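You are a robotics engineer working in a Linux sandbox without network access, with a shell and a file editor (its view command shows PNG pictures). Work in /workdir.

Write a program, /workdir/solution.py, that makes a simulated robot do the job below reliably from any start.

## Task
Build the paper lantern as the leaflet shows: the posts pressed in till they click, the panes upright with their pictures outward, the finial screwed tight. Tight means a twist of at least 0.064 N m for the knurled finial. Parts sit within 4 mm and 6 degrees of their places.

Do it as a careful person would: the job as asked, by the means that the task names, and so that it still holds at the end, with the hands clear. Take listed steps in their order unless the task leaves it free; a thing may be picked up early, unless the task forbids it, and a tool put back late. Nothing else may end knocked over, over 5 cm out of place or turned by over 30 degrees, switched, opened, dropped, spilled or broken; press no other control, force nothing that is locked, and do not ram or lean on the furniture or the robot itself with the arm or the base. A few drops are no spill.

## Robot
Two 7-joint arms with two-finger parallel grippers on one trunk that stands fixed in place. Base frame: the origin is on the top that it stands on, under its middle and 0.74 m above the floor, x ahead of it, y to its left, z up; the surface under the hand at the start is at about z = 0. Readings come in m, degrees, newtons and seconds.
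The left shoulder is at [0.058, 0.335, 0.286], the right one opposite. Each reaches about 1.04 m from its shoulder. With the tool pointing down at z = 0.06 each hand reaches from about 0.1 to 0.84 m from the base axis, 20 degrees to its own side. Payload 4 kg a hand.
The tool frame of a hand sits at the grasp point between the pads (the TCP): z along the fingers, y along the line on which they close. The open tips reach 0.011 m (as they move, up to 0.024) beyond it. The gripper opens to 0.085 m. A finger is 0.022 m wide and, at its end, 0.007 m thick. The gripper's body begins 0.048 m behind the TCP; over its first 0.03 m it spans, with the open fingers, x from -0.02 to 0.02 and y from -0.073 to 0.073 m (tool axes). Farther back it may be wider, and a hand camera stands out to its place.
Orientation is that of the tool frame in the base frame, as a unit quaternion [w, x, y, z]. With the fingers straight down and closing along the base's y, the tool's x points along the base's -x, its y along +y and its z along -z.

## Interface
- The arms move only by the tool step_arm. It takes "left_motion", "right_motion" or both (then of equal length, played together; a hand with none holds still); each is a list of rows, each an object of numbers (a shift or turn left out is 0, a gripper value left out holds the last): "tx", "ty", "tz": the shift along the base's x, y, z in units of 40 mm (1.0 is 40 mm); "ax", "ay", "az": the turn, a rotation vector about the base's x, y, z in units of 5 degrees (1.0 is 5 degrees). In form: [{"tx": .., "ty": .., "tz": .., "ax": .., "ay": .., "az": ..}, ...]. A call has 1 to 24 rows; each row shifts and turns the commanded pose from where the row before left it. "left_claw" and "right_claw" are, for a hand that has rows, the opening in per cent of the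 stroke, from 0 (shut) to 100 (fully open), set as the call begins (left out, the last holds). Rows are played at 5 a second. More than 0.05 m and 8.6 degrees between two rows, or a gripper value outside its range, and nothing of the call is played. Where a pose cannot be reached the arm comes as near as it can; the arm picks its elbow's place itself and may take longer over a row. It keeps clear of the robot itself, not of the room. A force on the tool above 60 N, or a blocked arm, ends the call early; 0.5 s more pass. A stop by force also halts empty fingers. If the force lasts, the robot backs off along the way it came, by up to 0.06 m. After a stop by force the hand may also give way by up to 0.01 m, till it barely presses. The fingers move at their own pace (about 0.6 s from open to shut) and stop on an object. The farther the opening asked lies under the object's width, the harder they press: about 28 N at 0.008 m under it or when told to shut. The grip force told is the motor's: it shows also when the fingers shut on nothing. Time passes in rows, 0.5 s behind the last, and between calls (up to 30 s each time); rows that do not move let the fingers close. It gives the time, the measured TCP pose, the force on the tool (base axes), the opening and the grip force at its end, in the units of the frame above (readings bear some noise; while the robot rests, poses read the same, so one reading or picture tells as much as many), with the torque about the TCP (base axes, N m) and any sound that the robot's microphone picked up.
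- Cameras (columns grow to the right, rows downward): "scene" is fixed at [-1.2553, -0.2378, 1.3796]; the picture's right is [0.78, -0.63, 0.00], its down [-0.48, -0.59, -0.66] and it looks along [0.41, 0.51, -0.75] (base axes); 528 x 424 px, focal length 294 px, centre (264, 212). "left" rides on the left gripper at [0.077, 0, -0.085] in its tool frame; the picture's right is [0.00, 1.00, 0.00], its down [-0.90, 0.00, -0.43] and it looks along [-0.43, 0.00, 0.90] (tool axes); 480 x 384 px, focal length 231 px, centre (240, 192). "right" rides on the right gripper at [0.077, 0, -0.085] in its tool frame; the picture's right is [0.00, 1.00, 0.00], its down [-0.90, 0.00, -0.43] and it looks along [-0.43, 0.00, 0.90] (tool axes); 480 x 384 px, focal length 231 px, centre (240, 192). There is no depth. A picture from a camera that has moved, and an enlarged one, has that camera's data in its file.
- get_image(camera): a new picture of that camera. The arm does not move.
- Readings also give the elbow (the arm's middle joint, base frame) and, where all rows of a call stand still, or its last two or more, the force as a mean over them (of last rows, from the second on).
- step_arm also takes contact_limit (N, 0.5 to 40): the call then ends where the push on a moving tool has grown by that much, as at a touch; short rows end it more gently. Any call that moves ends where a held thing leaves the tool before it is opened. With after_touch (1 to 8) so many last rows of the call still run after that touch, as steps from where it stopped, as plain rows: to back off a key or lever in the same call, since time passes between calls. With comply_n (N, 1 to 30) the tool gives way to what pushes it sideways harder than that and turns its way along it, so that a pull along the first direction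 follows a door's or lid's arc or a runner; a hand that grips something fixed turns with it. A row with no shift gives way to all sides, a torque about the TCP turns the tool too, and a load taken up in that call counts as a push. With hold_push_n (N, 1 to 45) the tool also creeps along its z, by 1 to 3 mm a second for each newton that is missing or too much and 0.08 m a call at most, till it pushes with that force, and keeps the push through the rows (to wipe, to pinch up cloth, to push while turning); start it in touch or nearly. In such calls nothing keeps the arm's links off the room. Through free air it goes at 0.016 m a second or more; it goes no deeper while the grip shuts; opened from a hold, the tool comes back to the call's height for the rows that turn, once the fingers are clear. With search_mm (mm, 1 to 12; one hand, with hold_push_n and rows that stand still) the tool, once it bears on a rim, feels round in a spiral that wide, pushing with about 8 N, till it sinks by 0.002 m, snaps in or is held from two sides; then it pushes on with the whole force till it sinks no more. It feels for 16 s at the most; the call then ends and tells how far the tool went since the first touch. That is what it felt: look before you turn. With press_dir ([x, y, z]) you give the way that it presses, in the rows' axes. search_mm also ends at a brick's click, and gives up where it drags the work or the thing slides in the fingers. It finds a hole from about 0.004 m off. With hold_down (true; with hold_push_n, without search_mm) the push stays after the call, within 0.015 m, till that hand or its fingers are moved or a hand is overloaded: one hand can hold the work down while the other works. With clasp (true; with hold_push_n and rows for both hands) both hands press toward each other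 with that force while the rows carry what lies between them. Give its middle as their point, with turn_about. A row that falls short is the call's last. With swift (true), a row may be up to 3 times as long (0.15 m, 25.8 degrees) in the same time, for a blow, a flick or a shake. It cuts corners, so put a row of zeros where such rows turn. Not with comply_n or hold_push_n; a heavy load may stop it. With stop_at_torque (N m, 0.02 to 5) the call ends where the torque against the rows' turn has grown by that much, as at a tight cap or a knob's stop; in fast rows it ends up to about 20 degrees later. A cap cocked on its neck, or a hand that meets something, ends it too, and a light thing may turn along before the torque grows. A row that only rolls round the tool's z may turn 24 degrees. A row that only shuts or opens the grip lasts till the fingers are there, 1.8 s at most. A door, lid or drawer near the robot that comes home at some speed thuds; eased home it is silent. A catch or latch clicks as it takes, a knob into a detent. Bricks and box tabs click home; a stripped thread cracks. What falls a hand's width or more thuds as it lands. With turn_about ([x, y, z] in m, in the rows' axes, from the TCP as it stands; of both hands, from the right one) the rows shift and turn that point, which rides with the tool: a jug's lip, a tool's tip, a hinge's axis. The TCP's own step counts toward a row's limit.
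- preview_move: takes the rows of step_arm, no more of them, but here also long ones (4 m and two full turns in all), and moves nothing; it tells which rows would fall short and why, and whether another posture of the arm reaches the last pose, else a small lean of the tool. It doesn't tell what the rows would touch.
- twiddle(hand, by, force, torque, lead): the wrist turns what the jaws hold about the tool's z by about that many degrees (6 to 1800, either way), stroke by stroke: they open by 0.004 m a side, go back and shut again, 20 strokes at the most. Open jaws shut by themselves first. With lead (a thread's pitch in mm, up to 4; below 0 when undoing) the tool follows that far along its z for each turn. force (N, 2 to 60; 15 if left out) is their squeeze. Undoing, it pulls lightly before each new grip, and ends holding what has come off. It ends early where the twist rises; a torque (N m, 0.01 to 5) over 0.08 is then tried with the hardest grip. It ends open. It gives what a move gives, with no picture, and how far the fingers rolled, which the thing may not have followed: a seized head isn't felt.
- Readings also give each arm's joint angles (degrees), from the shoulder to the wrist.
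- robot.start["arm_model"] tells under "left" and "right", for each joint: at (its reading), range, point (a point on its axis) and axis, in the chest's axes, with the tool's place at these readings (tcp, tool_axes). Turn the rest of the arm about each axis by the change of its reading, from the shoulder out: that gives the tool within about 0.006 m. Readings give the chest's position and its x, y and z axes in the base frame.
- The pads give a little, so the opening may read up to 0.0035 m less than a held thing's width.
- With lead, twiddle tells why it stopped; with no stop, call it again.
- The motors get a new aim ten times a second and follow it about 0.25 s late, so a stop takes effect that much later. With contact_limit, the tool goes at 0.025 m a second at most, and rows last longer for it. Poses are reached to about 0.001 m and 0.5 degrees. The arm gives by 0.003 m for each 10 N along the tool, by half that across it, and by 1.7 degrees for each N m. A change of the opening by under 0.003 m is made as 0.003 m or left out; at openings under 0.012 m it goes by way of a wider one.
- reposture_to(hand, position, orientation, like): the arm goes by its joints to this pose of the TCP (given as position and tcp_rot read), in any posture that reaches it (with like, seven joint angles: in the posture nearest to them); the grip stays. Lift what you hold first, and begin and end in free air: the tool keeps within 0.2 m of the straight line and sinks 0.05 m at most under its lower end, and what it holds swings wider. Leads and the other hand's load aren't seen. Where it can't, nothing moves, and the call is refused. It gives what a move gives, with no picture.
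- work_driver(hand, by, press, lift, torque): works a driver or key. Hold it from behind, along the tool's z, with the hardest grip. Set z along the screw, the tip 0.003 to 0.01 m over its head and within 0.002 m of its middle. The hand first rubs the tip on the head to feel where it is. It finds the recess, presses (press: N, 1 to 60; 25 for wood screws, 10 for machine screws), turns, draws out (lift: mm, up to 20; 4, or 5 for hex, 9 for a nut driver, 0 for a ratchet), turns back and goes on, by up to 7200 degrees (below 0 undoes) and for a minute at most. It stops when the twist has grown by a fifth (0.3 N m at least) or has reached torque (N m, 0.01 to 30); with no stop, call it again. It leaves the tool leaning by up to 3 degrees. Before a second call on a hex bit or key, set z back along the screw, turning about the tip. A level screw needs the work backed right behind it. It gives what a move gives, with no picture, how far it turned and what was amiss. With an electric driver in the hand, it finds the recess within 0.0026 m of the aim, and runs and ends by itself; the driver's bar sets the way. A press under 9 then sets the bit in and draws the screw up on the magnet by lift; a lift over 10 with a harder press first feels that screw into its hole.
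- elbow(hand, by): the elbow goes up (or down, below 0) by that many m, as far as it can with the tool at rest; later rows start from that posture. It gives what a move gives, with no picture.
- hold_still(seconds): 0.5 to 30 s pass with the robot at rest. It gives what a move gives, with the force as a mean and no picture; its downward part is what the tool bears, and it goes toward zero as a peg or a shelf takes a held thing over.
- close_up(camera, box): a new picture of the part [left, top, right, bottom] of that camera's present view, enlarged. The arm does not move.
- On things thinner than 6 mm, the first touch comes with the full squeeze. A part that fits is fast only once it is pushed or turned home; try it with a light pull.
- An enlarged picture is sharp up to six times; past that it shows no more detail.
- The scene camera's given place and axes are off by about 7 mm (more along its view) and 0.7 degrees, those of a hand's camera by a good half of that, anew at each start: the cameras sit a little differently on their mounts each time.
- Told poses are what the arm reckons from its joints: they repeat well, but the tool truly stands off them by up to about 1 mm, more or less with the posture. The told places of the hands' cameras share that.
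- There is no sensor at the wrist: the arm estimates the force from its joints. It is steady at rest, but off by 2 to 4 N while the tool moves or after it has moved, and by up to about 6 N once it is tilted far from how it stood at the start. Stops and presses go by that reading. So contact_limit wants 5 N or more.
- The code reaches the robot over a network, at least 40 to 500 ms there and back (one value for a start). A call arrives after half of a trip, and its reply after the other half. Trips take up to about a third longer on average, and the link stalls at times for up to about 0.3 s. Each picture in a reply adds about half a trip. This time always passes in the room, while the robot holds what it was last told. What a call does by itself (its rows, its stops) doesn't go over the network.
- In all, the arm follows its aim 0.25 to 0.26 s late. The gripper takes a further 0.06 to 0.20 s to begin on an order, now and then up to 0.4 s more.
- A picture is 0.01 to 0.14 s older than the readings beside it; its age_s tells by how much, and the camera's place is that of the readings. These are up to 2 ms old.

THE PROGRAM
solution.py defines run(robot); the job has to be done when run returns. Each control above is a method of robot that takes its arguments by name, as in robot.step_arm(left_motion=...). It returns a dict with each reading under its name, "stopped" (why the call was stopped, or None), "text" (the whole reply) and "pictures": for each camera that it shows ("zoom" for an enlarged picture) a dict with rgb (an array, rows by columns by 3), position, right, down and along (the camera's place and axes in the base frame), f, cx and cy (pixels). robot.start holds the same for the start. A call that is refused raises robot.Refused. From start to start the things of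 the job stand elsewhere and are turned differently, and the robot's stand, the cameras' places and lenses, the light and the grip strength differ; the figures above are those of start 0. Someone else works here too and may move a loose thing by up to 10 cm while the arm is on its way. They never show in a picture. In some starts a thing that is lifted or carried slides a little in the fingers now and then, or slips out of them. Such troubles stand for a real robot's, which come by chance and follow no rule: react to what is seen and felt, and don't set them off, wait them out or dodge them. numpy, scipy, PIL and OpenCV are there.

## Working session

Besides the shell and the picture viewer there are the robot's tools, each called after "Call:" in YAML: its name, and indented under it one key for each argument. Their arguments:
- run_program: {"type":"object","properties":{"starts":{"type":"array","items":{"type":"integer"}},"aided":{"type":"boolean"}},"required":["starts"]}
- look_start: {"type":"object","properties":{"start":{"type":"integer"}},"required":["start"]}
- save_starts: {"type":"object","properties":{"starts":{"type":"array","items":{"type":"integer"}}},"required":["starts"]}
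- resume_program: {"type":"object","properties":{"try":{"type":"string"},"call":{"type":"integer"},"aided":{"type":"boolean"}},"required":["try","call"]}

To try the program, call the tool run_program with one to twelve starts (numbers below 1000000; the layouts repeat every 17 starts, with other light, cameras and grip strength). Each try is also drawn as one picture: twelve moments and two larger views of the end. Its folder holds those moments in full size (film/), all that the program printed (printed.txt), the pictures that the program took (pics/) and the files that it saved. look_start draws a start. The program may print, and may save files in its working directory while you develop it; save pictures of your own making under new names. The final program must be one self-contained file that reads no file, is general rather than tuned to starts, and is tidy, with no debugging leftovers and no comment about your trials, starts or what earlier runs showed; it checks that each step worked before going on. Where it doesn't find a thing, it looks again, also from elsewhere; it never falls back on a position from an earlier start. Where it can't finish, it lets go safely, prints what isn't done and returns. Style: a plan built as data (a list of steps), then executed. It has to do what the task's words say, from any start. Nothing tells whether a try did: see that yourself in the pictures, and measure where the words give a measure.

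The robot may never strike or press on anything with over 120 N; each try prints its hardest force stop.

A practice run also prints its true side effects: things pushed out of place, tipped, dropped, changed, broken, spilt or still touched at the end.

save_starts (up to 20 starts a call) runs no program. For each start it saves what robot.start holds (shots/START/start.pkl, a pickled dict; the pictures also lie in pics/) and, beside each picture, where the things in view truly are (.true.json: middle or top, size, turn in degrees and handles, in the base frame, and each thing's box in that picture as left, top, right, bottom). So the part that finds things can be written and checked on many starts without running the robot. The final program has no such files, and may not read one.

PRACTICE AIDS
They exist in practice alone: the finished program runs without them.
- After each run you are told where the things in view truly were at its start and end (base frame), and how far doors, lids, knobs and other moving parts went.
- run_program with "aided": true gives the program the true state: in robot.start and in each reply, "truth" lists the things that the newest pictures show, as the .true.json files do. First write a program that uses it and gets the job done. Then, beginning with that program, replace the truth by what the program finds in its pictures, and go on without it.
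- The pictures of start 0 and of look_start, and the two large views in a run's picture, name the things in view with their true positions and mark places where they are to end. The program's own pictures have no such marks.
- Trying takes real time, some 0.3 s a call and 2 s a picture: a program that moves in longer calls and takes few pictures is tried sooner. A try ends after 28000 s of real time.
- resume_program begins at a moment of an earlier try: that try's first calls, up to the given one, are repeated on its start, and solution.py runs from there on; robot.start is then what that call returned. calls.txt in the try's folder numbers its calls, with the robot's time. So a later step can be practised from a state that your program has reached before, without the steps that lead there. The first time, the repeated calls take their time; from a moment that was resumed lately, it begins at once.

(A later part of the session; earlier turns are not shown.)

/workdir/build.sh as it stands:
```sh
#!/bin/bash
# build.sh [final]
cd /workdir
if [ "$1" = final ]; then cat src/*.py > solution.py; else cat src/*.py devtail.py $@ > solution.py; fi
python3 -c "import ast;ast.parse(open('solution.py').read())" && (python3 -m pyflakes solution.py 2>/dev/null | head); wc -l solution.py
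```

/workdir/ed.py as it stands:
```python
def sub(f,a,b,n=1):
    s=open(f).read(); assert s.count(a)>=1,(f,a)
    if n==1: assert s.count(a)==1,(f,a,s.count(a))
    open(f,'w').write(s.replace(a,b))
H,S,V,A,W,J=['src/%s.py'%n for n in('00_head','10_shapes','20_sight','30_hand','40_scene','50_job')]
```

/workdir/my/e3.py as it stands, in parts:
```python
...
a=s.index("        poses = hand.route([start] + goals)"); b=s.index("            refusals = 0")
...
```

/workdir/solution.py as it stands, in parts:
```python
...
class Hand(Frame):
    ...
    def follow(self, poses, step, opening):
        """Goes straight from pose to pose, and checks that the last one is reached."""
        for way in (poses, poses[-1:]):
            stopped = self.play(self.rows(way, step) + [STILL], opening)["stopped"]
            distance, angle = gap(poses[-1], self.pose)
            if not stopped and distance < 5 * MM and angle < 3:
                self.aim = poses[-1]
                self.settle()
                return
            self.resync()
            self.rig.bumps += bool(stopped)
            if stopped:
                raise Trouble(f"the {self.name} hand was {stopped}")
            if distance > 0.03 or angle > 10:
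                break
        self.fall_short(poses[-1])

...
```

Call:
run_program:
  starts: [1000,1001,1002,1003,1004,1005,1006,1007,1008,1009,1010,1011]

```text
start 1000: the program ran to its end; ended at 894 s after 505 calls; force stops 0; side effects: none; picture: runs/041_start1000/film.png
truly, at the start (base frame, m): tree pane middle [0.19, 0.222, 0.058], turned -125.0 degrees; moon pane middle [0.256, 0.318, 0.058], turned -125.0 degrees; house pane middle [0.256, 0.177, 0.058], turned -125.0 degrees; lantern roof middle [0.42, -0.187, 0.029], turned -89.0 degrees; grooved post middle [0.258, -0.25, 0.069], turned -95.0 degrees; grooved post middle [0.317, -0.256, 0.069], turned -95.0 degrees; grooved post middle [0.252, -0.31, 0.069], turned -95.0 degrees; grooved post middle [0.312, -0.316, 0.069], turned -95.0 degrees; leaflet middle [0.604, -0.02, 0.133], turned -90.0 degrees; post rack middle [0.285, -0.283, 0.011], turned -95.0 degrees; teal pen cap middle [0.501, -0.674, 0.036], turned 90.0 degrees; lantern base middle [0.3, 0.0, 0.013], turned -90.0 degrees; folded pink t-shirt middle [0.539, 0.335, 0.031], turned 91.0 degrees; brass ring middle [0.56, -0.674, 0.016], turned 90.0 degrees; folded pink t-shirt middle [0.54, 0.344, 0.01], turned 89.0 degrees; peg board middle [0.53, -0.7, 0.012], turned 90.0 degrees
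truly, at the end (base frame, m): battery tea light middle [0.3, -0.001, 0.039], turned -10.0 degrees; star pane middle [0.255, 0.0, 0.078], turned -90.0 degrees; tree pane middle [0.301, -0.044, 0.078], turned 0.0 degrees; moon pane middle [0.301, 0.045, 0.078], turned -180.0 degrees; house pane middle [0.344, 0.0, 0.078], turned 90.0 degrees; lantern roof middle [0.3, 0.0, 0.153], turned -89.0 degrees; grooved post middle [0.255, -0.045, 0.073], turned -90.0 degrees; grooved post middle [0.345, -0.045, 0.073], turned -90.0 degrees; grooved post middle [0.345, 0.045, 0.073], turned -91.0 degrees; grooved post middle [0.255, 0.045, 0.073], turned -90.0 degrees; knurled finial middle [0.3, 0.0, 0.188], turned 150.0 degrees; teal pen cap middle [0.501, -0.674, 0.036], turned 90.0 degrees
The lantern is built.

start 1001: the program ran to its end; ended at 978 s after 559 calls; force stops 0; side effects: none; picture: runs/041_start1001/film.png
truly, at the start (base frame, m): battery tea light middle [0.39, -0.076, 0.019], turned 7.0 degrees; lantern roof middle [0.43, -0.446, 0.029], turned -89.0 degrees; grooved post middle [0.258, -0.369, 0.069], turned -110.0 degrees; grooved post middle [0.314, -0.39, 0.069], turned -110.0 degrees; grooved post middle [0.237, -0.425, 0.069], turned -110.0 degrees; grooved post middle [0.293, -0.446, 0.069], turned -110.0 degrees; knurled finial middle [0.284, -0.596, 0.012], turned -95.0 degrees; leaflet middle [0.604, -0.22, 0.133], turned -90.0 degrees; folded pink t-shirt middle [0.539, 0.135, 0.031], turned 91.0 degrees; post rack middle [0.275, -0.408, 0.011], turned -110.0 degrees; folded pink t-shirt middle [0.54, 0.144, 0.01], turned 89.0 degrees; lantern base middle [0.3, -0.2, 0.013], turned -90.0 degrees
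truly, at the end (base frame, m): battery tea light middle [0.3, -0.201, 0.039], turned 7.0 degrees; star pane middle [0.256, -0.201, 0.078], turned -90.0 degrees; tree pane middle [0.301, -0.246, 0.078], turned 0.0 degrees; moon pane middle [0.3, -0.155, 0.078], turned -180.0 degrees; house pane middle [0.344, -0.199, 0.078], turned 90.0 degrees; lantern roof middle [0.3, -0.2, 0.153], turned -90.0 degrees; grooved post middle [0.255, -0.155, 0.073], turned -90.0 degrees; grooved post middle [0.345, -0.245, 0.073], turned -90.0 degrees; grooved post middle [0.345, -0.155, 0.073], turned -90.0 degrees; grooved post middle [0.255, -0.245, 0.073], turned -90.0 degrees; knurled finial middle [0.3, -0.2, 0.188], turned -78.0 degrees; pink t-shirt middle [0.529, 0.484, 0.03], its own corners (two of the hem, then the upper outer ends) [[0.563, 0.472, 0.002], [0.554, 0.414, 0.002], [0.573, 0.451, 0.023], [0.494, 0.483, 0.002]], the middle of its top edge [0.496, 0.42, 0.002], 21% lying open; teal pen cap middle [0.501, -0.874, 0.036], turned 90.0 degrees
The lantern is built.

start 1002: the program ran to its end; ended at 953 s after 506 calls; force stops 0; side effects: none; picture: runs/041_start1002/film.png
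truly, at the start (base frame, m): battery tea light middle [0.46, 0.009, 0.019], turned 78.0 degrees; star pane middle [0.261, 0.261, 0.058], turned -87.0 degrees; tree pane middle [0.194, 0.141, 0.058], turned -87.0 degrees; moon pane middle [0.187, 0.257, 0.058], turned -87.0 degrees; house pane middle [0.274, 0.146, 0.058], turned -87.0 degrees; lantern roof middle [0.385, -0.231, 0.029], turned -109.0 degrees; grooved post middle [0.158, -0.34, 0.069], turned -58.0 degrees; grooved post middle [0.209, -0.308, 0.069], turned -58.0 degrees; grooved post middle [0.19, -0.39, 0.069], turned -58.0 degrees; grooved post middle [0.241, -0.358, 0.069], turned -58.0 degrees; leaflet middle [0.604, -0.07, 0.133], turned -90.0 degrees; folded pink t-shirt middle [0.539, 0.285, 0.031], turned 91.0 degrees; post rack middle [0.2, -0.349, 0.011], turned -58.0 degrees; teal pen cap middle [0.501, -0.724, 0.036], turned 90.0 degrees; folded pink t-shirt middle [0.54, 0.294, 0.01], turned 89.0 degrees; brass ring middle [0.56, -0.724, 0.016], turned 90.0 degrees
truly, at the end (base frame, m): battery tea light middle [0.3, -0.051, 0.039], turned 138.0 degrees; star pane middle [0.255, -0.05, 0.078], turned -90.0 degrees; tree pane middle [0.3, -0.095, 0.078], turned 0.0 degrees; moon pane middle [0.3, -0.005, 0.078], turned -180.0 degrees; house pane middle [0.345, -0.05, 0.078], turned 90.0 degrees; lantern roof middle [0.3, -0.05, 0.153], turned -89.0 degrees; grooved post middle [0.255, -0.005, 0.073], turned -90.0 degrees; grooved post middle [0.255, -0.095, 0.073], turned 0.0 degrees; grooved post middle [0.345, -0.005, 0.073], turned 0.0 degrees; grooved post middle [0.345, -0.095, 0.073], turned -90.0 degrees; knurled finial middle [0.3, -0.05, 0.188], turned 92.0 degrees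; pink t-shirt middle [0.529, 0.634, 0.03], its own corners (two of the hem, then the upper outer ends) [[0.563, 0.622, 0.002], [0.554, 0.564, 0.002], [0.573, 0.601, 0.023], [0.494, 0.633, 0.002]], the middle of its top edge [0.496, 0.57, 0.002], 21% lying open; teal pen cap middle [0.501, -0.724, 0.036], turned 90.0 degrees
The lantern is built.

start 1003: the program ran to its end; ended at 943 s after 509 calls; force stops 0; side effects: none; picture: runs/041_start1003/film.png
truly, at the start (base frame, m): battery tea light middle [0.337, 0.007, 0.019], turned 74.0 degrees; star pane middle [0.427, 0.345, 0.058], turned -157.0 degrees; tree pane middle [0.291, 0.368, 0.058], turned -157.0 degrees; moon pane middle [0.398, 0.413, 0.058], turned -157.0 degrees; house pane middle [0.323, 0.294, 0.058], turned -157.0 degrees; lantern roof middle [0.211, -0.069, 0.029], turned -117.0 degrees; grooved post middle [0.075, 0.158, 0.069], turned -120.0 degrees; grooved post middle [0.127, 0.128, 0.069], turned -120.0 degrees; grooved post middle [0.045, 0.106, 0.069], turned -120.0 degrees; grooved post middle [0.097, 0.076, 0.069], turned -120.0 degrees; knurled finial middle [0.209, -0.229, 0.012], turned 171.0 degrees; leaflet middle [0.483, -0.088, 0.133], turned -135.0 degrees; lantern base middle [0.283, 0.141, 0.013], turned -135.0 degrees; pane rack middle [0.359, 0.356, 0.011], turned -157.0 degrees; post rack middle [0.086, 0.117, 0.011], turned -120.0 degrees
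truly, at the end (base frame, m): battery tea light middle [0.283, 0.142, 0.039], turned 29.0 degrees; star pane middle [0.251, 0.173, 0.078], turned -135.0 degrees; tree pane middle [0.251, 0.109, 0.078], turned -45.0 degrees; moon pane middle [0.314, 0.173, 0.078], turned 135.0 degrees; house pane middle [0.315, 0.11, 0.078], turned 45.0 degrees; lantern roof middle [0.282, 0.141, 0.153], turned -135.0 degrees; grooved post middle [0.283, 0.205, 0.073], turned -135.0 degrees; grooved post middle [0.219, 0.142, 0.073], turned -135.0 degrees; grooved post middle [0.283, 0.078, 0.073], turned -136.0 degrees; grooved post middle [0.347, 0.141, 0.073], turned -135.0 degrees; knurled finial middle [0.282, 0.141, 0.188], turned 35.0 degrees
The lantern is built.

start 1004: the program ran to its end; ended at 1120 s after 586 calls; force stops 0; side effects: none; picture: runs/041_start1004/film.png
truly, at the start (base frame, m): battery tea light middle [0.242, -0.278, 0.019], turned 176.0 degrees; star pane middle [0.268, 0.406, 0.058], turned -90.0 degrees; tree pane middle [0.194, 0.29, 0.058], turned -90.0 degrees; moon pane middle [0.194, 0.406, 0.058], turned -90.0 degrees; house pane middle [0.274, 0.29, 0.058], turned -90.0 degrees; lantern roof middle [0.378, -0.084, 0.029], turned -174.0 degrees; grooved post middle [0.211, -0.047, 0.069], turned -126.0 degrees; grooved post middle [0.259, -0.082, 0.069], turned -126.0 degrees; grooved post middle [0.176, -0.096, 0.069], turned -126.0 degrees; grooved post middle [0.224, -0.131, 0.069], turned -126.0 degrees; knurled finial middle [0.437, 0.181, 0.012], turned 46.0 degrees; folded pink t-shirt middle [0.539, 0.435, 0.031], turned 91.0 degrees; folded pink t-shirt middle [0.54, 0.443, 0.01], turned 89.0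 degrees; leaflet middle [0.604, 0.08, 0.133], turned -90.0 degrees; post rack middle [0.218, -0.089, 0.011], turned -126.0 degrees; lantern base middle [0.3, 0.1, 0.013], turned -90.0 degrees
truly, at the end (base frame, m): battery tea light middle [0.3, 0.099, 0.039], turned 175.0 degrees; star pane middle [0.256, 0.099, 0.078], turned -90.0 degrees; tree pane middle [0.3, 0.055, 0.078], turned 0.0 degrees; moon pane middle [0.3, 0.145, 0.078], turned 180.0 degrees; house pane middle [0.344, 0.1, 0.078], turned 90.0 degrees; lantern roof middle [0.3, 0.101, 0.153], turned -180.0 degrees; grooved post middle [0.345, 0.145, 0.073], turned -90.0 degrees; grooved post middle [0.345, 0.055, 0.073], turned -90.0 degrees; grooved post middle [0.255, 0.055, 0.073], turned -90.0 degrees; grooved post middle [0.255, 0.145, 0.073], turned -90.0 degrees; knurled finial middle [0.3, 0.101, 0.188], turned 126.0 degrees; teal pen cap middle [0.501, -0.574, 0.036], turned 90.0 degrees; leaflet middle [0.296, -0.785, 0.133], turned 90.0 degrees; peg board middle [0.53, -0.6, 0.012], turned 90.0 degrees; folded pink t-shirt middle [0.539, 0.435, 0.031], turned 91.0 degrees; brass ring middle [0.56, -0.574, 0.016], turned 90.0 degrees
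pressing in post 4: the right hand does not get to where it should
sliding in the star pane: the star pane has left the fingers
sliding in the star pane: the right hand was stopped in row 1 (right hand): the held thing left the tool; the commanded pose is now the measured one
The lantern is built.

start 1005: the program ran to its end; ended at 1109 s after 599 calls; force stops 0; side effects: none; picture: runs/041_start1005/film.png
truly, at the start (base frame, m): battery tea light middle [0.421, -0.314, 0.019], turned 31.0 degrees; star pane middle [0.302, 0.34, 0.058], turned -75.0 degrees; tree pane middle [0.26, 0.208, 0.058], turned -75.0 degrees; moon pane middle [0.23, 0.32, 0.058], turned -75.0 degrees; house pane middle [0.337, 0.229, 0.058], turned -75.0 degrees; lantern roof middle [0.405, -0.201, 0.029], turned -90.0 degrees; grooved post middle [0.196, -0.26, 0.069], turned -67.0 degrees; grooved post middle [0.251, -0.236, 0.069], turned -67.0 degrees; grooved post middle [0.22, -0.315, 0.069], turned -67.0 degrees; grooved post middle [0.275, -0.291, 0.069], turned -67.0 degrees; knurled finial middle [0.43, 0.017, 0.012], turned 55.0 degrees; leaflet middle [0.604, -0.02, 0.133], turned -90.0 degrees; post rack middle [0.236, -0.275, 0.011], turned -67.0 degrees; lantern base middle [0.3, 0.0, 0.013], turned -90.0 degrees; folded pink t-shirt middle [0.539, 0.335, 0.031], turned 91.0 degrees; teal pen cap middle [0.501, -0.674, 0.036], turned 90.0 degrees
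truly, at the end (base frame, m): battery tea light middle [0.3, 0.0, 0.039], turned 31.0 degrees; star pane middle [0.255, -0.001, 0.078], turned -90.0 degrees; tree pane middle [0.301, -0.045, 0.078], turned 0.0 degrees; moon pane middle [0.301, 0.045, 0.078], turned -180.0 degrees; house pane middle [0.344, -0.001, 0.078], turned 90.0 degrees; lantern roof middle [0.3, -0.001, 0.153], turned -89.0 degrees; grooved post middle [0.255, -0.045, 0.073], turned -90.0 degrees; grooved post middle [0.255, 0.045, 0.073], turned -89.0 degrees; grooved post middle [0.345, -0.045, 0.073], turned -91.0 degrees; grooved post middle [0.345, 0.045, 0.073], turned -90.0 degrees; knurled finial middle [0.3, -0.001, 0.188], turned -102.0 degrees; teal pen cap middle [0.501, -0.674, 0.036], turned 90.0 degrees; pink t-shirt middle [0.529, 0.683, 0.03], its own corners (two of the hem, then the upper outer ends) [[0.564, 0.672, 0.002], [0.554, 0.614, 0.002], [0.573, 0.651, 0.023], [0.494, 0.683, 0.002]], the middle of its top edge [0.496, 0.62, 0.002], 21% lying open
pressing in post 2: the post has left the fingers
The lantern is built.

start 1006: the program ran to its end; ended at 1179 s after 708 calls; force stops 0; side effects: none; picture: runs/041_start1006/film.png
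truly, at the start (base frame, m): battery tea light middle [0.123, 0.056, 0.019], turned -147.0 degrees; star pane middle [0.365, 0.336, 0.058], turned -94.0 degrees; tree pane middle [0.284, 0.225, 0.058], turned -94.0 degrees; moon pane middle [0.291, 0.341, 0.058], turned -94.0 degrees; house pane middle [0.364, 0.22, 0.058], turned -94.0 degrees; lantern roof middle [0.366, -0.213, 0.029], turned -105.0 degrees; grooved post middle [0.235, -0.241, 0.069], turned -103.0 degrees; grooved post middle [0.163, -0.286, 0.069], turned -103.0 degrees; knurled finial middle [0.407, -0.074, 0.012], turned -117.0 degrees; leaflet middle [0.604, -0.02, 0.133], turned -90.0 degrees; pane rack middle [0.324, 0.28, 0.011], turned -94.0 degrees; folded pink t-shirt middle [0.539, 0.335, 0.031], turned 91.0 degrees; folded pink t-shirt middle [0.54, 0.344, 0.01], turned 89.0 degrees; lantern base middle [0.3, 0.0, 0.013], turned -90.0 degrees; post rack middle [0.199, -0.263, 0.011], turned -103.0 degrees
truly, at the end (base frame, m): battery tea light middle [0.3, 0.001, 0.039], turned 121.0 degrees; star pane middle [0.255, -0.001, 0.078], turned -90.0 degrees; tree pane middle [0.301, -0.045, 0.078], turned 0.0 degrees; moon pane middle [0.3, 0.045, 0.078], turned -180.0 degrees; house pane middle [0.345, 0.001, 0.078], turned 90.0 degrees; lantern roof middle [0.299, -0.001, 0.153], turned -90.0 degrees; grooved post middle [0.255, 0.045, 0.073], turned -90.0 degrees; grooved post middle [0.255, -0.045, 0.073], turned -90.0 degrees; grooved post middle [0.345, -0.045, 0.073], turned 180.0 degrees; grooved post middle [0.345, 0.045, 0.073], turned -90.0 degrees; knurled finial middle [0.299, -0.001, 0.188], turned -80.0 degrees; teal pen cap middle [0.501, -0.674, 0.036],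 turned 90.0 degrees; pink t-shirt middle [0.528, 0.684, 0.03], its own corners (two of the hem, then the upper outer ends) [[0.563, 0.672, 0.002], [0.554, 0.614, 0.002], [0.573, 0.651, 0.023], [0.494, 0.683, 0.002]], the middle of its top edge [0.496, 0.62, 0.002], 21% lying open
standing the finial up: the finial has left the fingers
pressing in post 2: the post has left the fingers
pressing in post 2: the post is not seen in its place
The lantern is built.

start 1007: the program ran to its end; ended at 1418 s after 686 calls; force stops 0; side effects: none; picture: runs/041_start1007/film.png
truly, at the start (base frame, m): battery tea light middle [0.424, -0.031, 0.019], turned 100.0 degrees; star pane middle [0.246, 0.296, 0.058], turned -85.0 degrees; tree pane middle [0.182, 0.174, 0.058], turned -85.0 degrees; moon pane middle [0.172, 0.289, 0.058], turned -85.0 degrees; house pane middle [0.262, 0.181, 0.058], turned -85.0 degrees; lantern roof middle [0.414, -0.256, 0.029], turned -87.0 degrees; grooved post middle [0.239, -0.281, 0.069], turned -83.0 degrees; grooved post middle [0.299, -0.274, 0.069], turned -83.0 degrees; grooved post middle [0.246, -0.34, 0.069], turned -83.0 degrees; grooved post middle [0.306, -0.333, 0.069], turned -83.0 degrees; leaflet middle [0.604, -0.02, 0.133], turned -90.0 degrees; lantern base middle [0.3, 0.0, 0.013], turned -90.0 degrees; post rack middle [0.272, -0.307, 0.011], turned -83.0 degrees; teal pen cap middle [0.501, -0.674, 0.036], turned 90.0 degrees; folded pink t-shirt middle [0.539, 0.335, 0.031], turned 91.0 degrees; brass ring middle [0.56, -0.674, 0.016], turned 90.0 degrees
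truly, at the end (base frame, m): battery tea light middle [0.301, 0.0, 0.039], turned 100.0 degrees; star pane middle [0.256, 0.0, 0.078], turned -90.0 degrees; tree pane middle [0.3, -0.045, 0.078], turned 0.0 degrees; moon pane middle [0.301, 0.045, 0.078], turned -180.0 degrees; house pane middle [0.345, -0.001, 0.078], turned 90.0 degrees; lantern roof middle [0.3, 0.0, 0.153], turned -89.0 degrees; grooved post middle [0.255, -0.045, 0.073], turned -90.0 degrees; grooved post middle [0.255, 0.045, 0.073], turned -90.0 degrees; grooved post middle [0.345, -0.045, 0.073], turned -91.0 degrees; grooved post middle [0.345, 0.045, 0.073], turned -90.0 degrees; teal pen cap middle [0.501, -0.674, 0.036], turned 90.0 degrees; pink t-shirt middle [0.528, 0.684, 0.03], its own corners (two of the hem, then the upper outer ends) [[0.563, 0.672, 0.002], [0.554, 0.614, 0.002], [0.573, 0.651, 0.023], [0.494, 0.683, 0.002]], the middle of its top edge [0.496, 0.62, 0.002], 21% lying open
pressing in post 4: the post has left the fingers
The lantern is built.

start 1008: the program ran to its end; ended at 952 s after 550 calls; force stops 0; side effects: none; picture: runs/041_start1008/film.png
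truly, at the start (base frame, m): battery tea light middle [0.253, -0.354, 0.019], turned -79.0 degrees; star pane middle [0.281, 0.302, 0.058], turned -101.0 degrees; tree pane middle [0.186, 0.202, 0.058], turned -101.0 degrees; moon pane middle [0.208, 0.316, 0.058], turned -101.0 degrees; house pane middle [0.264, 0.187, 0.058], turned -101.0 degrees; lantern roof middle [0.417, -0.19, 0.029], turned 179.0 degrees; grooved post middle [0.301, -0.228, 0.069], turned -122.0 degrees; grooved post middle [0.219, -0.247, 0.069], turned -122.0 degrees; leaflet middle [0.593, -0.025, 0.133], turned -90.0 degrees; teal pen cap middle [0.501, -0.674, 0.036], turned 90.0 degrees; brass ring middle [0.56, -0.674, 0.016], turned 90.0 degrees; post rack middle [0.26, -0.237, 0.011], turned -122.0 degrees; lantern base middle [0.3, 0.0, 0.013], turned -90.0 degrees; peg board middle [0.53, -0.7, 0.012], turned 90.0 degrees; folded pink t-shirt middle [0.539, 0.335, 0.031], turned 91.0 degrees; pane rack middle [0.233, 0.252, 0.011], turned -101.0 degrees
truly, at the end (base frame, m): battery tea light middle [0.301, 0.0, 0.039], turned -139.0 degrees; star pane middle [0.256, 0.0, 0.078], turned -90.0 degrees; tree pane middle [0.299, -0.045, 0.078], turned 0.0 degrees; moon pane middle [0.301, 0.046, 0.078], turned 180.0 degrees; house pane middle [0.344, 0.0, 0.078], turned 90.0 degrees; lantern roof middle [0.3, 0.0, 0.153], turned -179.0 degrees; grooved post middle [0.345, -0.045, 0.073], turned -90.0 degrees; grooved post middle [0.255, 0.045, 0.073], turned -90.0 degrees; grooved post middle [0.345, 0.045, 0.073], turned -91.0 degrees; grooved post middle [0.255, -0.045, 0.073], turned -91.0 degrees; teal pen cap middle [0.501, -0.674, 0.036], turned 90.0 degrees
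The lantern is built.

start 1009: the program ran to its end; ended at 959 s after 579 calls; force stops 0; side effects: none; picture: runs/041_start1009/film.png
truly, at the start (base frame, m): battery tea light middle [0.181, -0.292, 0.019], turned 179.0 degrees; star pane middle [0.287, 0.358, 0.058], turned -98.0 degrees; tree pane middle [0.198, 0.253, 0.058], turned -98.0 degrees; moon pane middle [0.214, 0.368, 0.058], turned -98.0 degrees; house pane middle [0.277, 0.243, 0.058], turned -98.0 degrees; lantern roof middle [0.35, -0.175, 0.029], turned -80.0 degrees; grooved post middle [0.059, -0.129, 0.069], turned -73.0 degrees; grooved post middle [0.117, -0.111, 0.069], turned -73.0 degrees; grooved post middle [0.077, -0.186, 0.069], turned -73.0 degrees; grooved post middle [0.134, -0.168, 0.069], turned -73.0 degrees; knurled finial middle [0.366, 0.077, 0.012], turned -53.0 degrees; leaflet middle [0.554, 0.03, 0.133], turned -90.0 degrees; folded pink t-shirt middle [0.489, 0.385, 0.031], turned 91.0 degrees; pane rack middle [0.243, 0.306, 0.011], turned -98.0 degrees; folded pink t-shirt middle [0.49, 0.394, 0.01], turned 89.0 degrees; lantern base middle [0.25, 0.05, 0.013], turned -90.0 degrees
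truly, at the end (base frame, m): battery tea light middle [0.25, 0.05, 0.039], turned 180.0 degrees; star pane middle [0.205, 0.051, 0.078], turned -90.0 degrees; tree pane middle [0.249, 0.005, 0.078], turned 0.0 degrees; moon pane middle [0.249, 0.096, 0.078], turned 180.0 degrees; house pane middle [0.294, 0.051, 0.078], turned 90.0 degrees; lantern roof middle [0.25, 0.051, 0.153], turned -89.0 degrees; grooved post middle [0.295, 0.095, 0.073], turned -90.0 degrees; grooved post middle [0.205, 0.095, 0.073], turned -89.0 degrees; grooved post middle [0.205, 0.005, 0.073], turned -90.0 degrees; grooved post middle [0.295, 0.005, 0.073], turned -90.0 degrees; knurled finial middle [0.25, 0.051, 0.188], turned 152.0 degrees; teal pen cap middle [0.451, -0.624, 0.036], turned 90.0 degrees; brass ring middle [0.51, -0.624, 0.016], turned 90.0 degrees; peg board middle [0.48, -0.65, 0.012], turned 90.0 degrees; pink t-shirt middle [0.478, 0.734, 0.03], its own corners (two of the hem, then the upper outer ends) [[0.513, 0.722, 0.002], [0.504, 0.664, 0.002], [0.522, 0.701, 0.023], [0.444, 0.733, 0.002]], the middle of its top edge [0.446, 0.67, 0.002], 21% lying open; leaflet middle [0.247, -0.835, 0.133], turned 90.0 degrees
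The lantern is built.

start 1010: the program ran to its end; ended at 1300 s after 640 calls; force stops 0; side effects: none; picture: runs/041_start1010/film.png
truly, at the start (base frame, m): battery tea light middle [0.38, -0.123, 0.019], turned 150.0 degrees; star pane middle [0.278, 0.317, 0.058], turned -58.0 degrees; tree pane middle [0.276, 0.179, 0.058], turned -58.0 degrees; moon pane middle [0.215, 0.278, 0.058], turned -58.0 degrees; house pane middle [0.344, 0.221, 0.058], turned -58.0 degrees; lantern roof middle [0.424, -0.25, 0.029], turned -83.0 degrees; grooved post middle [0.253, -0.238, 0.069], turned -107.0 degrees; grooved post middle [0.31, -0.256, 0.069], turned -107.0 degrees; grooved post middle [0.235, -0.295, 0.069], turned -107.0 degrees; grooved post middle [0.292, -0.313, 0.069], turned -107.0 degrees; leaflet middle [0.604, -0.02, 0.133], turned -90.0 degrees; lantern base middle [0.3, 0.0, 0.013], turned -90.0 degrees; post rack middle [0.272, -0.275, 0.011], turned -107.0 degrees; folded pink t-shirt middle [0.539, 0.335, 0.031], turned 91.0 degrees; pane rack middle [0.277, 0.248, 0.011], turned -58.0 degrees; folded pink t-shirt middle [0.54, 0.344, 0.01], turned 89.0 degrees
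truly, at the end (base frame, m): battery tea light middle [0.301, 0.0, 0.039], turned -179.0 degrees; star pane middle [0.256, 0.0, 0.078], turned -90.0 degrees; tree pane middle [0.301, -0.044, 0.078], turned 0.0 degrees; moon pane middle [0.301, 0.046, 0.078], turned -180.0 degrees; house pane middle [0.345, 0.0, 0.078], turned 90.0 degrees; lantern roof middle [0.3, 0.0, 0.153], turned -89.0 degrees; grooved post middle [0.255, 0.045, 0.073], turned -89.0 degrees; grooved post middle [0.345, 0.045, 0.073], turned -90.0 degrees; grooved post middle [0.345, -0.045, 0.073], turned -90.0 degrees; grooved post middle [0.255, -0.045, 0.073], turned -90.0 degrees; knurled finial middle [0.3, 0.0, 0.188], turned 45.0 degrees; teal pen cap middle [0.501, -0.674, 0.036], turned 90.0 degrees; pink t-shirt middle [0.528, 0.684, 0.03], its own corners (two of the hem, then the upper outer ends) [[0.563, 0.672, 0.002], [0.554, 0.614, 0.002], [0.573, 0.651, 0.023], [0.494, 0.683, 0.002]], the middle of its top edge [0.496, 0.62, 0.002], 21% lying open
sliding in the star pane: the star pane has left the fingers
The lantern is built.

start 1011: the program ran to its end; ended at 1211 s after 553 calls; force stops 0; side effects: none; picture: runs/041_start1011/film.png
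truly, at the start (base frame, m): battery tea light middle [0.323, -0.302, 0.019], turned -164.0 degrees; star pane middle [0.355, 0.395, 0.058], turned -108.0 degrees; tree pane middle [0.249, 0.307, 0.058], turned -108.0 degrees; moon pane middle [0.284, 0.417, 0.058], turned -108.0 degrees; house pane middle [0.325, 0.282, 0.058], turned -108.0 degrees; lantern roof middle [0.422, -0.115, 0.029], turned -88.0 degrees; grooved post middle [0.249, -0.11, 0.069], turned -83.0 degrees; grooved post middle [0.309, -0.103, 0.069], turned -83.0 degrees; grooved post middle [0.256, -0.17, 0.069], turned -83.0 degrees; grooved post middle [0.315, -0.163, 0.069], turned -83.0 degrees; knurled finial middle [0.32, -0.016, 0.012], turned 34.0 degrees; leaflet middle [0.604, 0.08, 0.133], turned -90.0 degrees; post rack middle [0.282, -0.137, 0.011], turned -83.0 degrees; lantern base middle [0.3, 0.1, 0.013], turned -90.0 degrees; pane rack middle [0.302, 0.351, 0.011], turned -108.0 degrees; folded pink t-shirt middle [0.539, 0.435, 0.031], turned 91.0 degrees
truly, at the end (base frame, m): battery tea light middle [0.3, 0.1, 0.039], turned -164.0 degrees; star pane middle [0.255, 0.1, 0.078], turned -90.0 degrees; tree pane middle [0.301, 0.055, 0.078], turned 0.0 degrees; moon pane middle [0.3, 0.145, 0.078], turned -180.0 degrees; house pane middle [0.344, 0.1, 0.078], turned 90.0 degrees; lantern roof middle [0.3, 0.1, 0.153], turned -89.0 degrees; grooved post middle [0.255, 0.055, 0.073], turned -90.0 degrees; grooved post middle [0.255, 0.145, 0.073], turned -90.0 degrees; grooved post middle [0.345, 0.055, 0.073], turned -90.0 degrees; grooved post middle [0.345, 0.145, 0.073], turned -90.0 degrees; knurled finial middle [0.3, 0.1, 0.188], turned 171.0 degrees; teal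 pen cap middle [0.501, -0.574, 0.036], turned 90.0 degrees; leaflet middle [0.297, -0.785, 0.133], turned 90.0 degrees; folded pink t-shirt middle [0.539, 0.435, 0.031], turned 91.0 degrees; peg board middle [0.53, -0.6, 0.012], turned 90.0 degrees; brass ring middle [0.56, -0.574, 0.016], turned 90.0 degrees
The lantern is built.
```

View /workdir/runs/041_start1007/film.png

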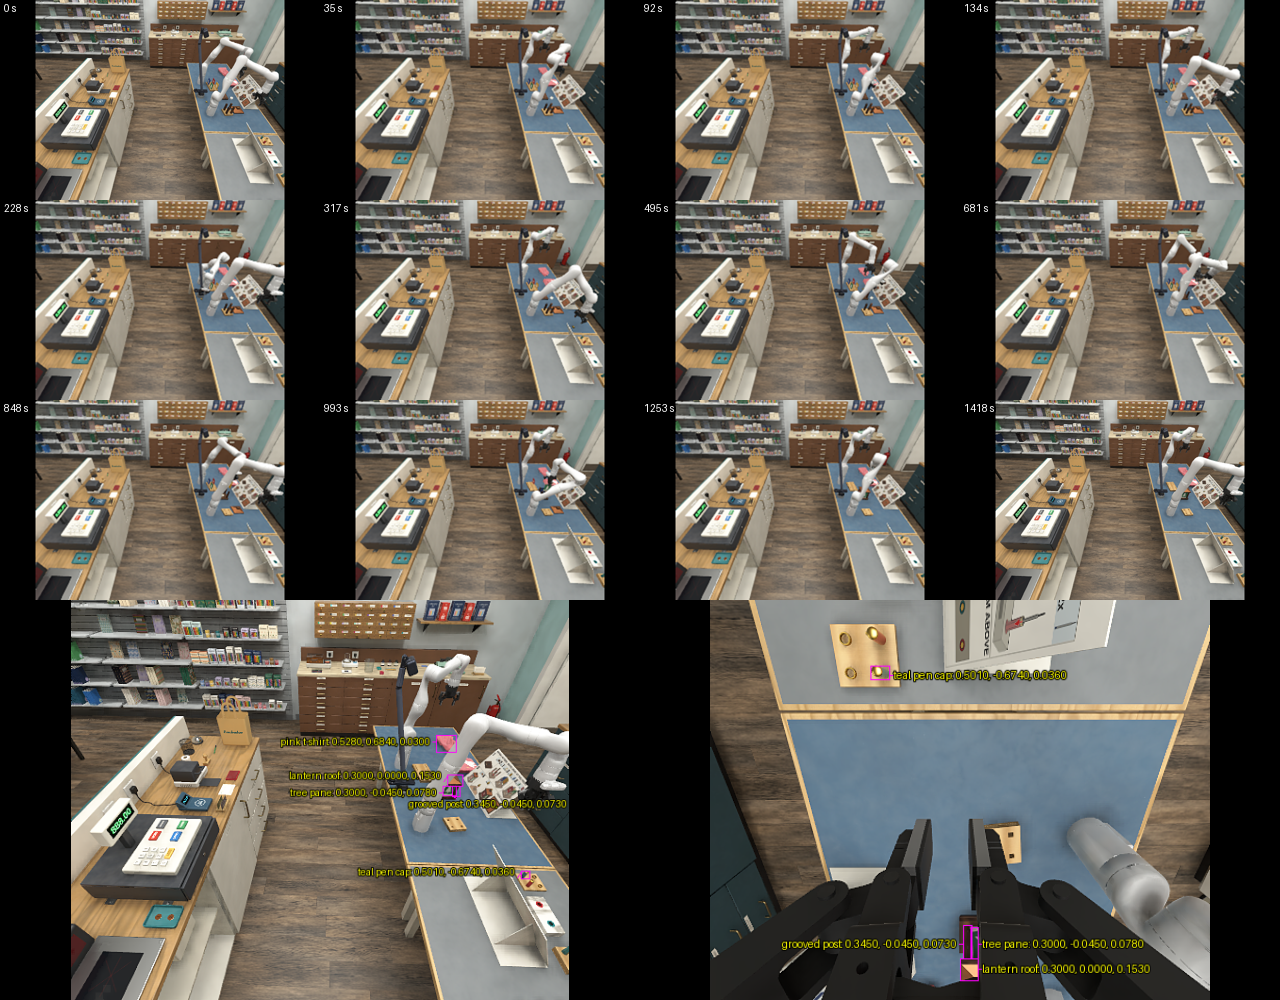

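View /workdir/runs/041_start1008/film.png

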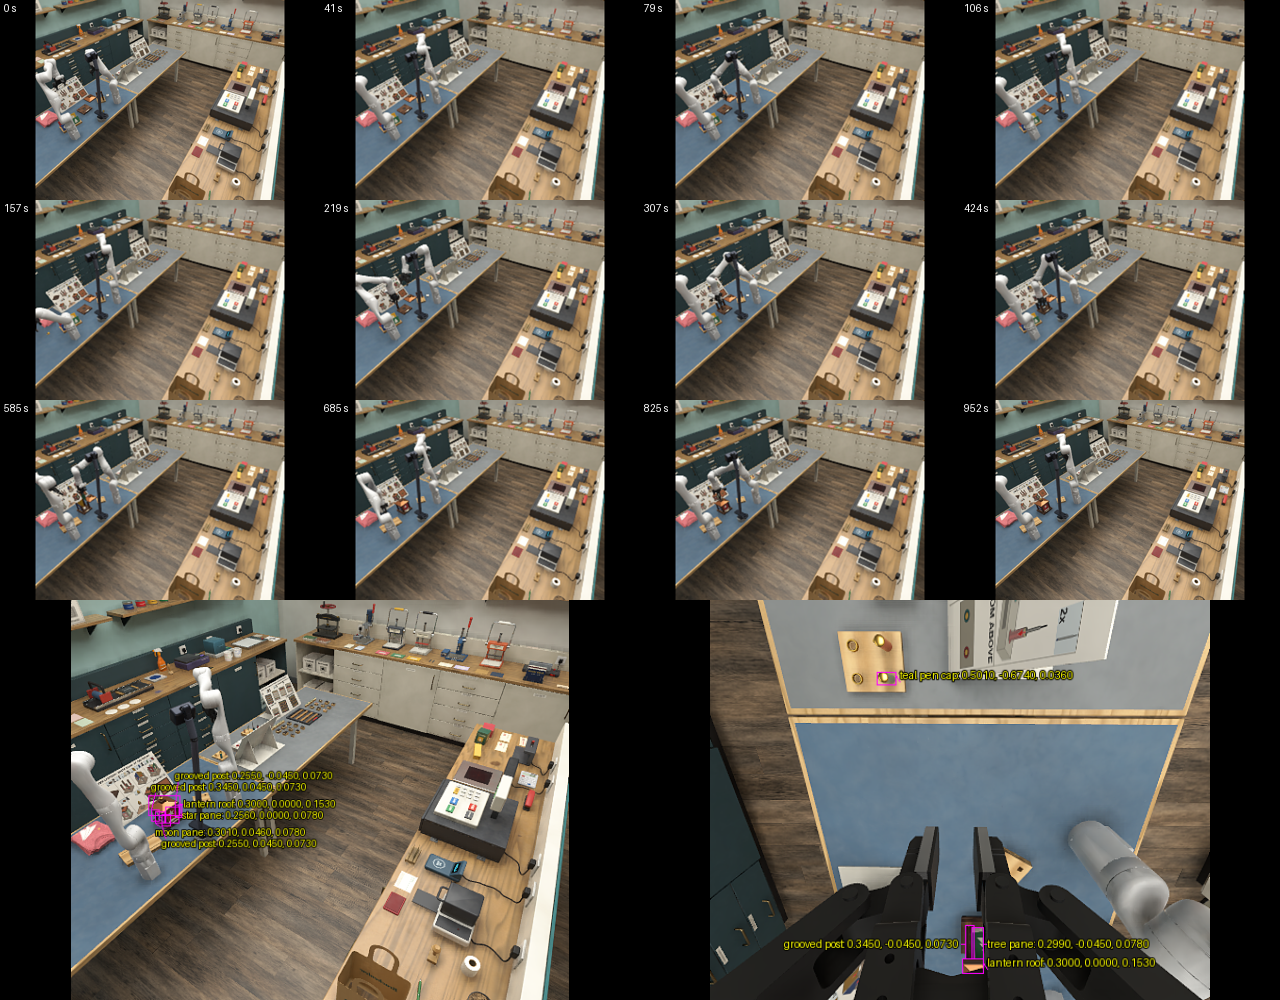

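```bash
cd /workdir && ls runs/041_start1007 runs/041_start1007/film; ls runs/041_start1007/pics | tail -8; tail -22 runs/041_start1007/calls.txt | cut -c1-220; cat runs/041_start1007/printed.txt
```

```text
runs/041_start1007:
calls.txt
film
film.png
pics
printed.txt
solution.py

runs/041_start1007/film:
00_0s.png
01_35s.png
02_92s.png
03_134s.png
04_228s.png
05_317s.png
06_495s.png
07_681s.png
08_848s.png
09_993s.png
10_1253s.png
11_1418s.png
727_zoom.json
727_zoom.png
730_zoom.json
730_zoom.png
742_zoom.json
742_zoom.png
743_zoom.json
743_zoom.png
665 1179.9 s step_arm
666 1180.4 s preview_move
667 1182.4 s step_arm
668 1182.8 s preview_move
669 1183.3 s close_up
670 1185.0 s step_arm
671 1188.0 s step_arm
672 1188.3 s close_up
673 1221.5 s twiddle
674 1253.3 s twiddle
675 1285.1 s twiddle
676 1309.7 s twiddle
677 1342.2 s twiddle
678 1375.4 s twiddle
679 1390.9 s twiddle
680 1402.6 s twiddle
681 1404.6 s step_arm
682 1405.2 s close_up
683 1405.8 s close_up
684 1406.7 s preview_move
685 1410.7 s step_arm
686 1417.3 s reposture_to
pressing in post 4: the post has left the fingers
The lantern is built.
```

```bash
cd /workdir && cat > o_end.py <<'E'
import sys,glob,os
from PIL import Image, ImageDraw
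run=sys.argv[1]
ds=sorted(glob.glob(f'runs/{run}_start*'))
W,H=300,240
sheet=Image.new('RGB',(W*6,H*((len(ds)+2)//3)))
for i,d in enumerate(ds):
    ps=sorted(glob.glob(d+'/pics/*.png'),key=lambda p:int(os.path.basename(p).split('_')[0]))[-2:]
    for j,p in enumerate(ps):
        im=Image.open(p).convert('RGB').resize((W,H))
        ImageDraw.Draw(im).text((4,4),d.split('start')[1],fill=(255,255,0))
        sheet.paste(im,((i%3*2+j)*W,i//3*H))
    L=[l.split() for l in open(d+'/calls.txt') if l[0].isdigit()]
    print(d,[round(float(b[1])-float(a[1])) for a,b in zip(L,L[1:]) if b[3]=='twiddle'])
sheet.save(f'my/end_{run}.png')
E
python3 o_end.py 041
```

```text
runs/041_start1000 [23, 31, 31, 31, 31, 38, 11]
runs/041_start1001 [32, 31, 32, 32, 31, 38, 11]
runs/041_start1002 [22, 31, 31, 31, 31, 38, 12]
runs/041_start1003 [31, 32, 32, 32, 32, 38, 11]
runs/041_start1004 [23, 31, 31, 31, 31, 39, 11]
runs/041_start1005 [31, 32, 32, 32, 24, 40, 11]
runs/041_start1006 [24, 32, 32, 32, 32, 19, 29, 11]
runs/041_start1007 [33, 32, 32, 25, 32, 33, 16, 12]
runs/041_start1008 [24, 32, 32, 32, 32, 40, 11]
runs/041_start1009 [22, 31, 31, 31, 31, 38, 11]
runs/041_start1010 [23, 32, 31, 31, 31, 39, 12]
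runs/041_start1011 [23, 31, 31, 32, 32, 39, 12]
```

View /workdir/my/end_041.png

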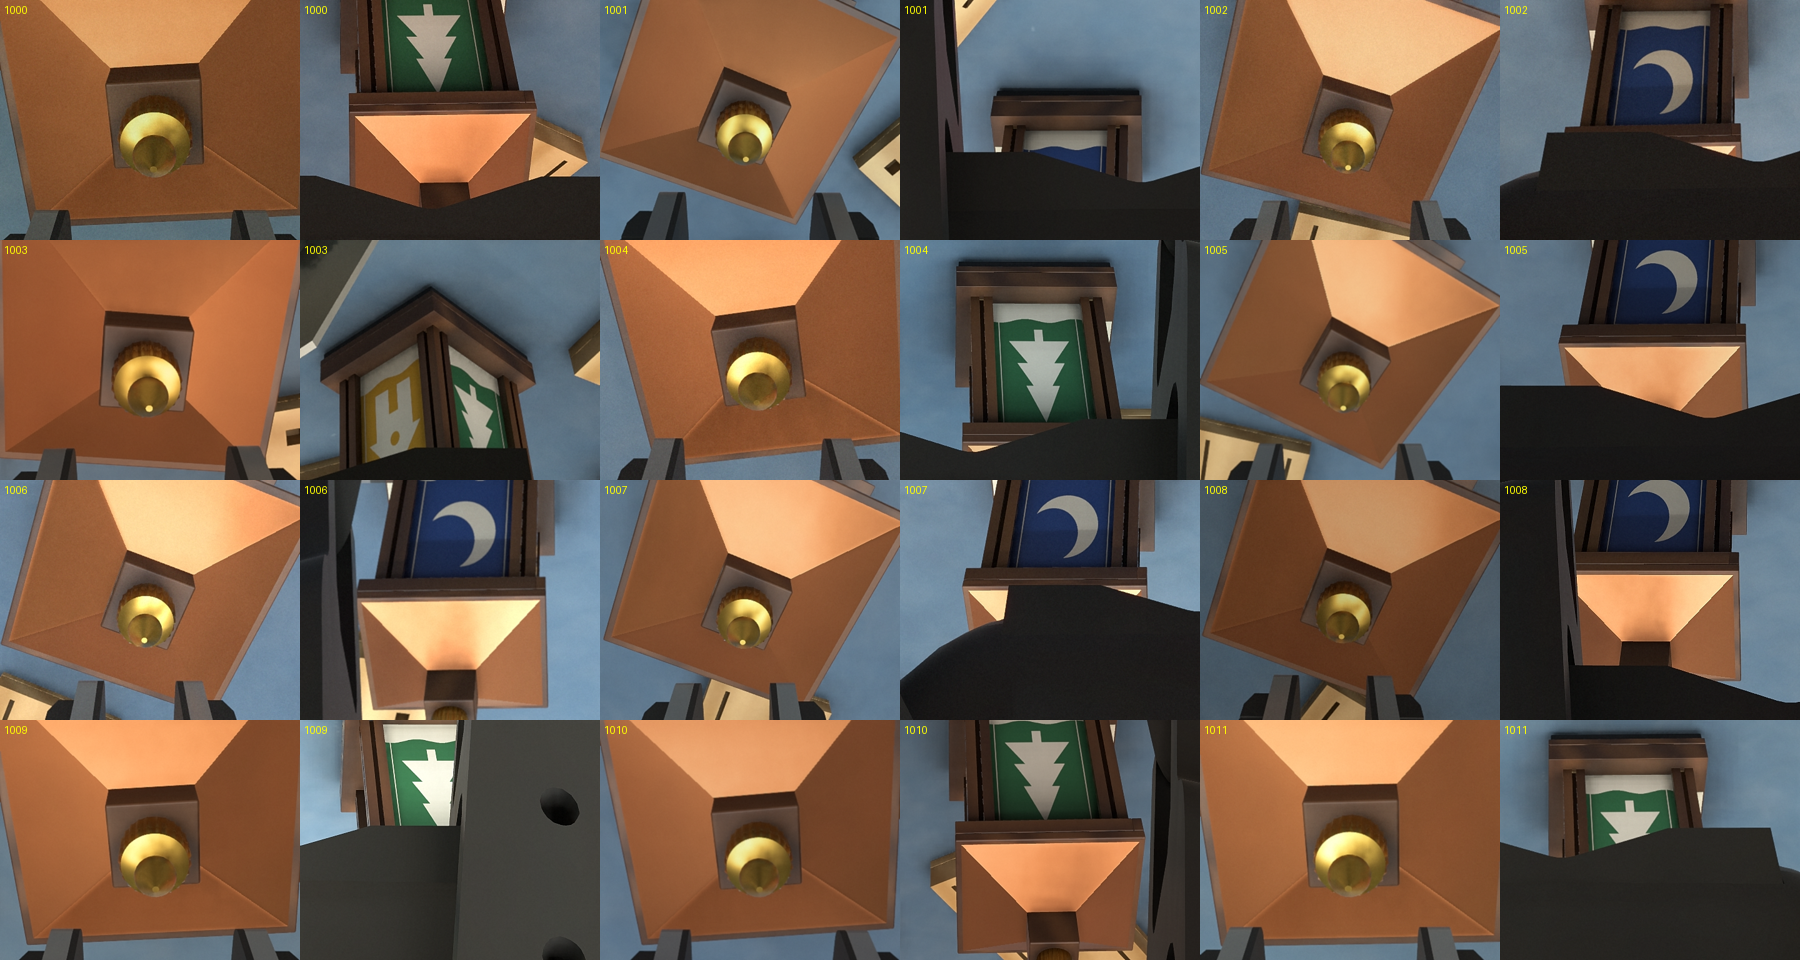

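```bash
cd /workdir && cat runs/041_start1004/printed.txt; grep -v -E "preview_move" runs/041_start1004/calls.txt | awk '$2>640 && $2<860' | cut -c1-120 | awk '{printf "%s:%s:%s ", $1,$2,$4; for(i=5;i<=NF;i++) printf "%s ", $i; printf "| "}' | cut -c1-3500; echo; ls runs/041_start1004/pics/*.png | sed 's/.*\///' | sort -n | tail -45 | tr '\n' ' '
```

```text
pressing in post 4: the right hand does not get to where it should
sliding in the star pane: the star pane has left the fingers
sliding in the star pane: the right hand was stopped in row 1 (right hand): the held thing left the tool; the commanded pose is now the measured one
The lantern is built.
393:640.9:step_arm | 394:641.1:close_up | 395:641.4:close_up | 397:645.1:step_arm | 399:647.9:step_arm | 400:649.8:step_arm | 402:650.4:close_up | 403:651.8:step_arm | 404:654.4:step_arm | 405:654.7:close_up | 406:656.8:step_arm | 408:659.0:step_arm | 410:662.1:step_arm | 411:664.4:step_arm | 412:664.6:close_up | 413:666.5:step_arm | 414:667.5:step_arm | 415:667.9:close_up | 417:671.0:step_arm | 418:671.2:close_up | 419:674.0:step_arm | 420:675.1:step_arm | 421:676.3:step_arm | 422:677.4:step_arm | 423:678.5:step_arm | 424:683.1:step_arm | 425:687.4:step_arm | 426:689.6:step_arm | 427:691.5:step_arm | 428:691.7:close_up | 429:692.1:close_up | 431:696.4:step_arm | 433:698.6:step_arm | 434:701.2:step_arm | 435:702.5:step_arm | 437:703.0:close_up | 438:704.6:step_arm | 439:707.3:step_arm | 440:707.5:close_up | 441:709.7:step_arm | 443:711.7:step_arm | 445:712.6:step_arm | 447:714.7:step_arm | 449:718.1:step_arm | 450:721.0:step_arm | 451:723.0:step_arm | 453:725.5:step_arm | 454:725.8:close_up | 456:728.9:step_arm | 457:730.6:step_arm | 458:730.9:close_up | 460:733.0:step_arm | 461:733.3:close_up | 463:737.3:step_arm | 464:739.0:step_arm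 | 466:739.5:close_up | 467:741.0:step_arm | 468:743.8:step_arm | 469:744.0:close_up | 470:746.1:step_arm | 472:748.2:step_arm | 474:751.1:step_arm | 475:752.8:step_arm | 476:753.1:close_up | 477:755.1:step_arm | 478:756.2:step_arm | 479:756.4:close_up | 481:760.4:step_arm | 482:760.6:close_up | 483:763.5:step_arm | 484:764.7:step_arm | 485:765.9:step_arm | 486:770.4:step_arm | 487:774.8:step_arm | 488:776.6:step_arm | 489:778.5:step_arm | 490:778.8:close_up | 491:779.1:close_up | 493:783.7:step_arm | 495:786.1:step_arm | 496:789.0:elbow | 498:789.5:close_up | 499:791.0:step_arm | 500:793.6:step_arm | 501:793.8:close_up | 502:796.0:step_arm | 504:797.9:step_arm | 506:800.9:step_arm | 507:801.1:close_up | 508:803.1:step_arm | 509:804.0:step_arm | 510:804.4:close_up | 512:808.4:step_arm | 513:808.6:close_up | 514:811.7:step_arm | 515:812.8:step_arm | 516:815.0:step_arm | 517:816.9:step_arm | 518:818.7:step_arm | 519:818.9:close_up | 520:819.2:close_up | 522:823.8:step_arm | 523:826.8:step_arm | 524:828.7:step_arm | 525:835.5:reposture_to | 527:838.4:step_arm | 528:840.1:step_arm | 530:840.6:close_up | 531:842.1:step_arm | 532:844.9:step_arm | 533:845.2:close_up | 534:847.5:step_arm | 536:849.5:step_arm | 538:853.2:step_arm | 539:853.6:close_up | 540:855.5:step_arm | 541:856.4:step_arm | 542:856.6:close_up | 

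408_zoom.png 418_zoom.png 421_zoom.png 428_zoom.png 431_zoom.png 434_zoom.png 442_zoom.png 443_zoom.png 450_zoom.png 453_zoom.png 460_zoom.png 463_zoom.png 467_zoom.png 477_zoom.png 478_zoom.png 486_zoom.png 490_zoom.png 504_zoom.png 508_zoom.png 511_zoom.png 516_zoom.png 519_zoom.png 527_zoom.png 530_zoom.png 533_zoom.png 541_zoom.png 542_zoom.png 550_zoom.png 553_zoom.png 559_zoom.png 562_zoom.png 565_zoom.png 571_zoom.png 572_zoom.png 583_zoom.png 586_zoom.png 592_zoom.png 595_zoom.png 601_zoom.png 612_zoom.png 613_zoom.png 621_zoom.png 624_zoom.png 636_zoom.png 637_zoom.png 
```

```bash
cd /workdir && cat > e.py <<'E'
from ed import *
sub(A,'''            self.rig.bumps += bool(stopped)
            if stopped:
                raise''','''            if stopped:
                self.rig.bumps += "left the tool" not in str(stopped)
                raise''')
E
PYTHONPATH=. python3 e.py && ./build.sh final && diff my/final_039.py solution.py; cp -r src my/src_042; cp solution.py my/final_042.py
```

```text
2711 solution.py
1256d1255
<             self.rig.bumps += bool(stopped)
1257a1257
>                 self.rig.bumps += "left the tool" not in str(stopped)
```

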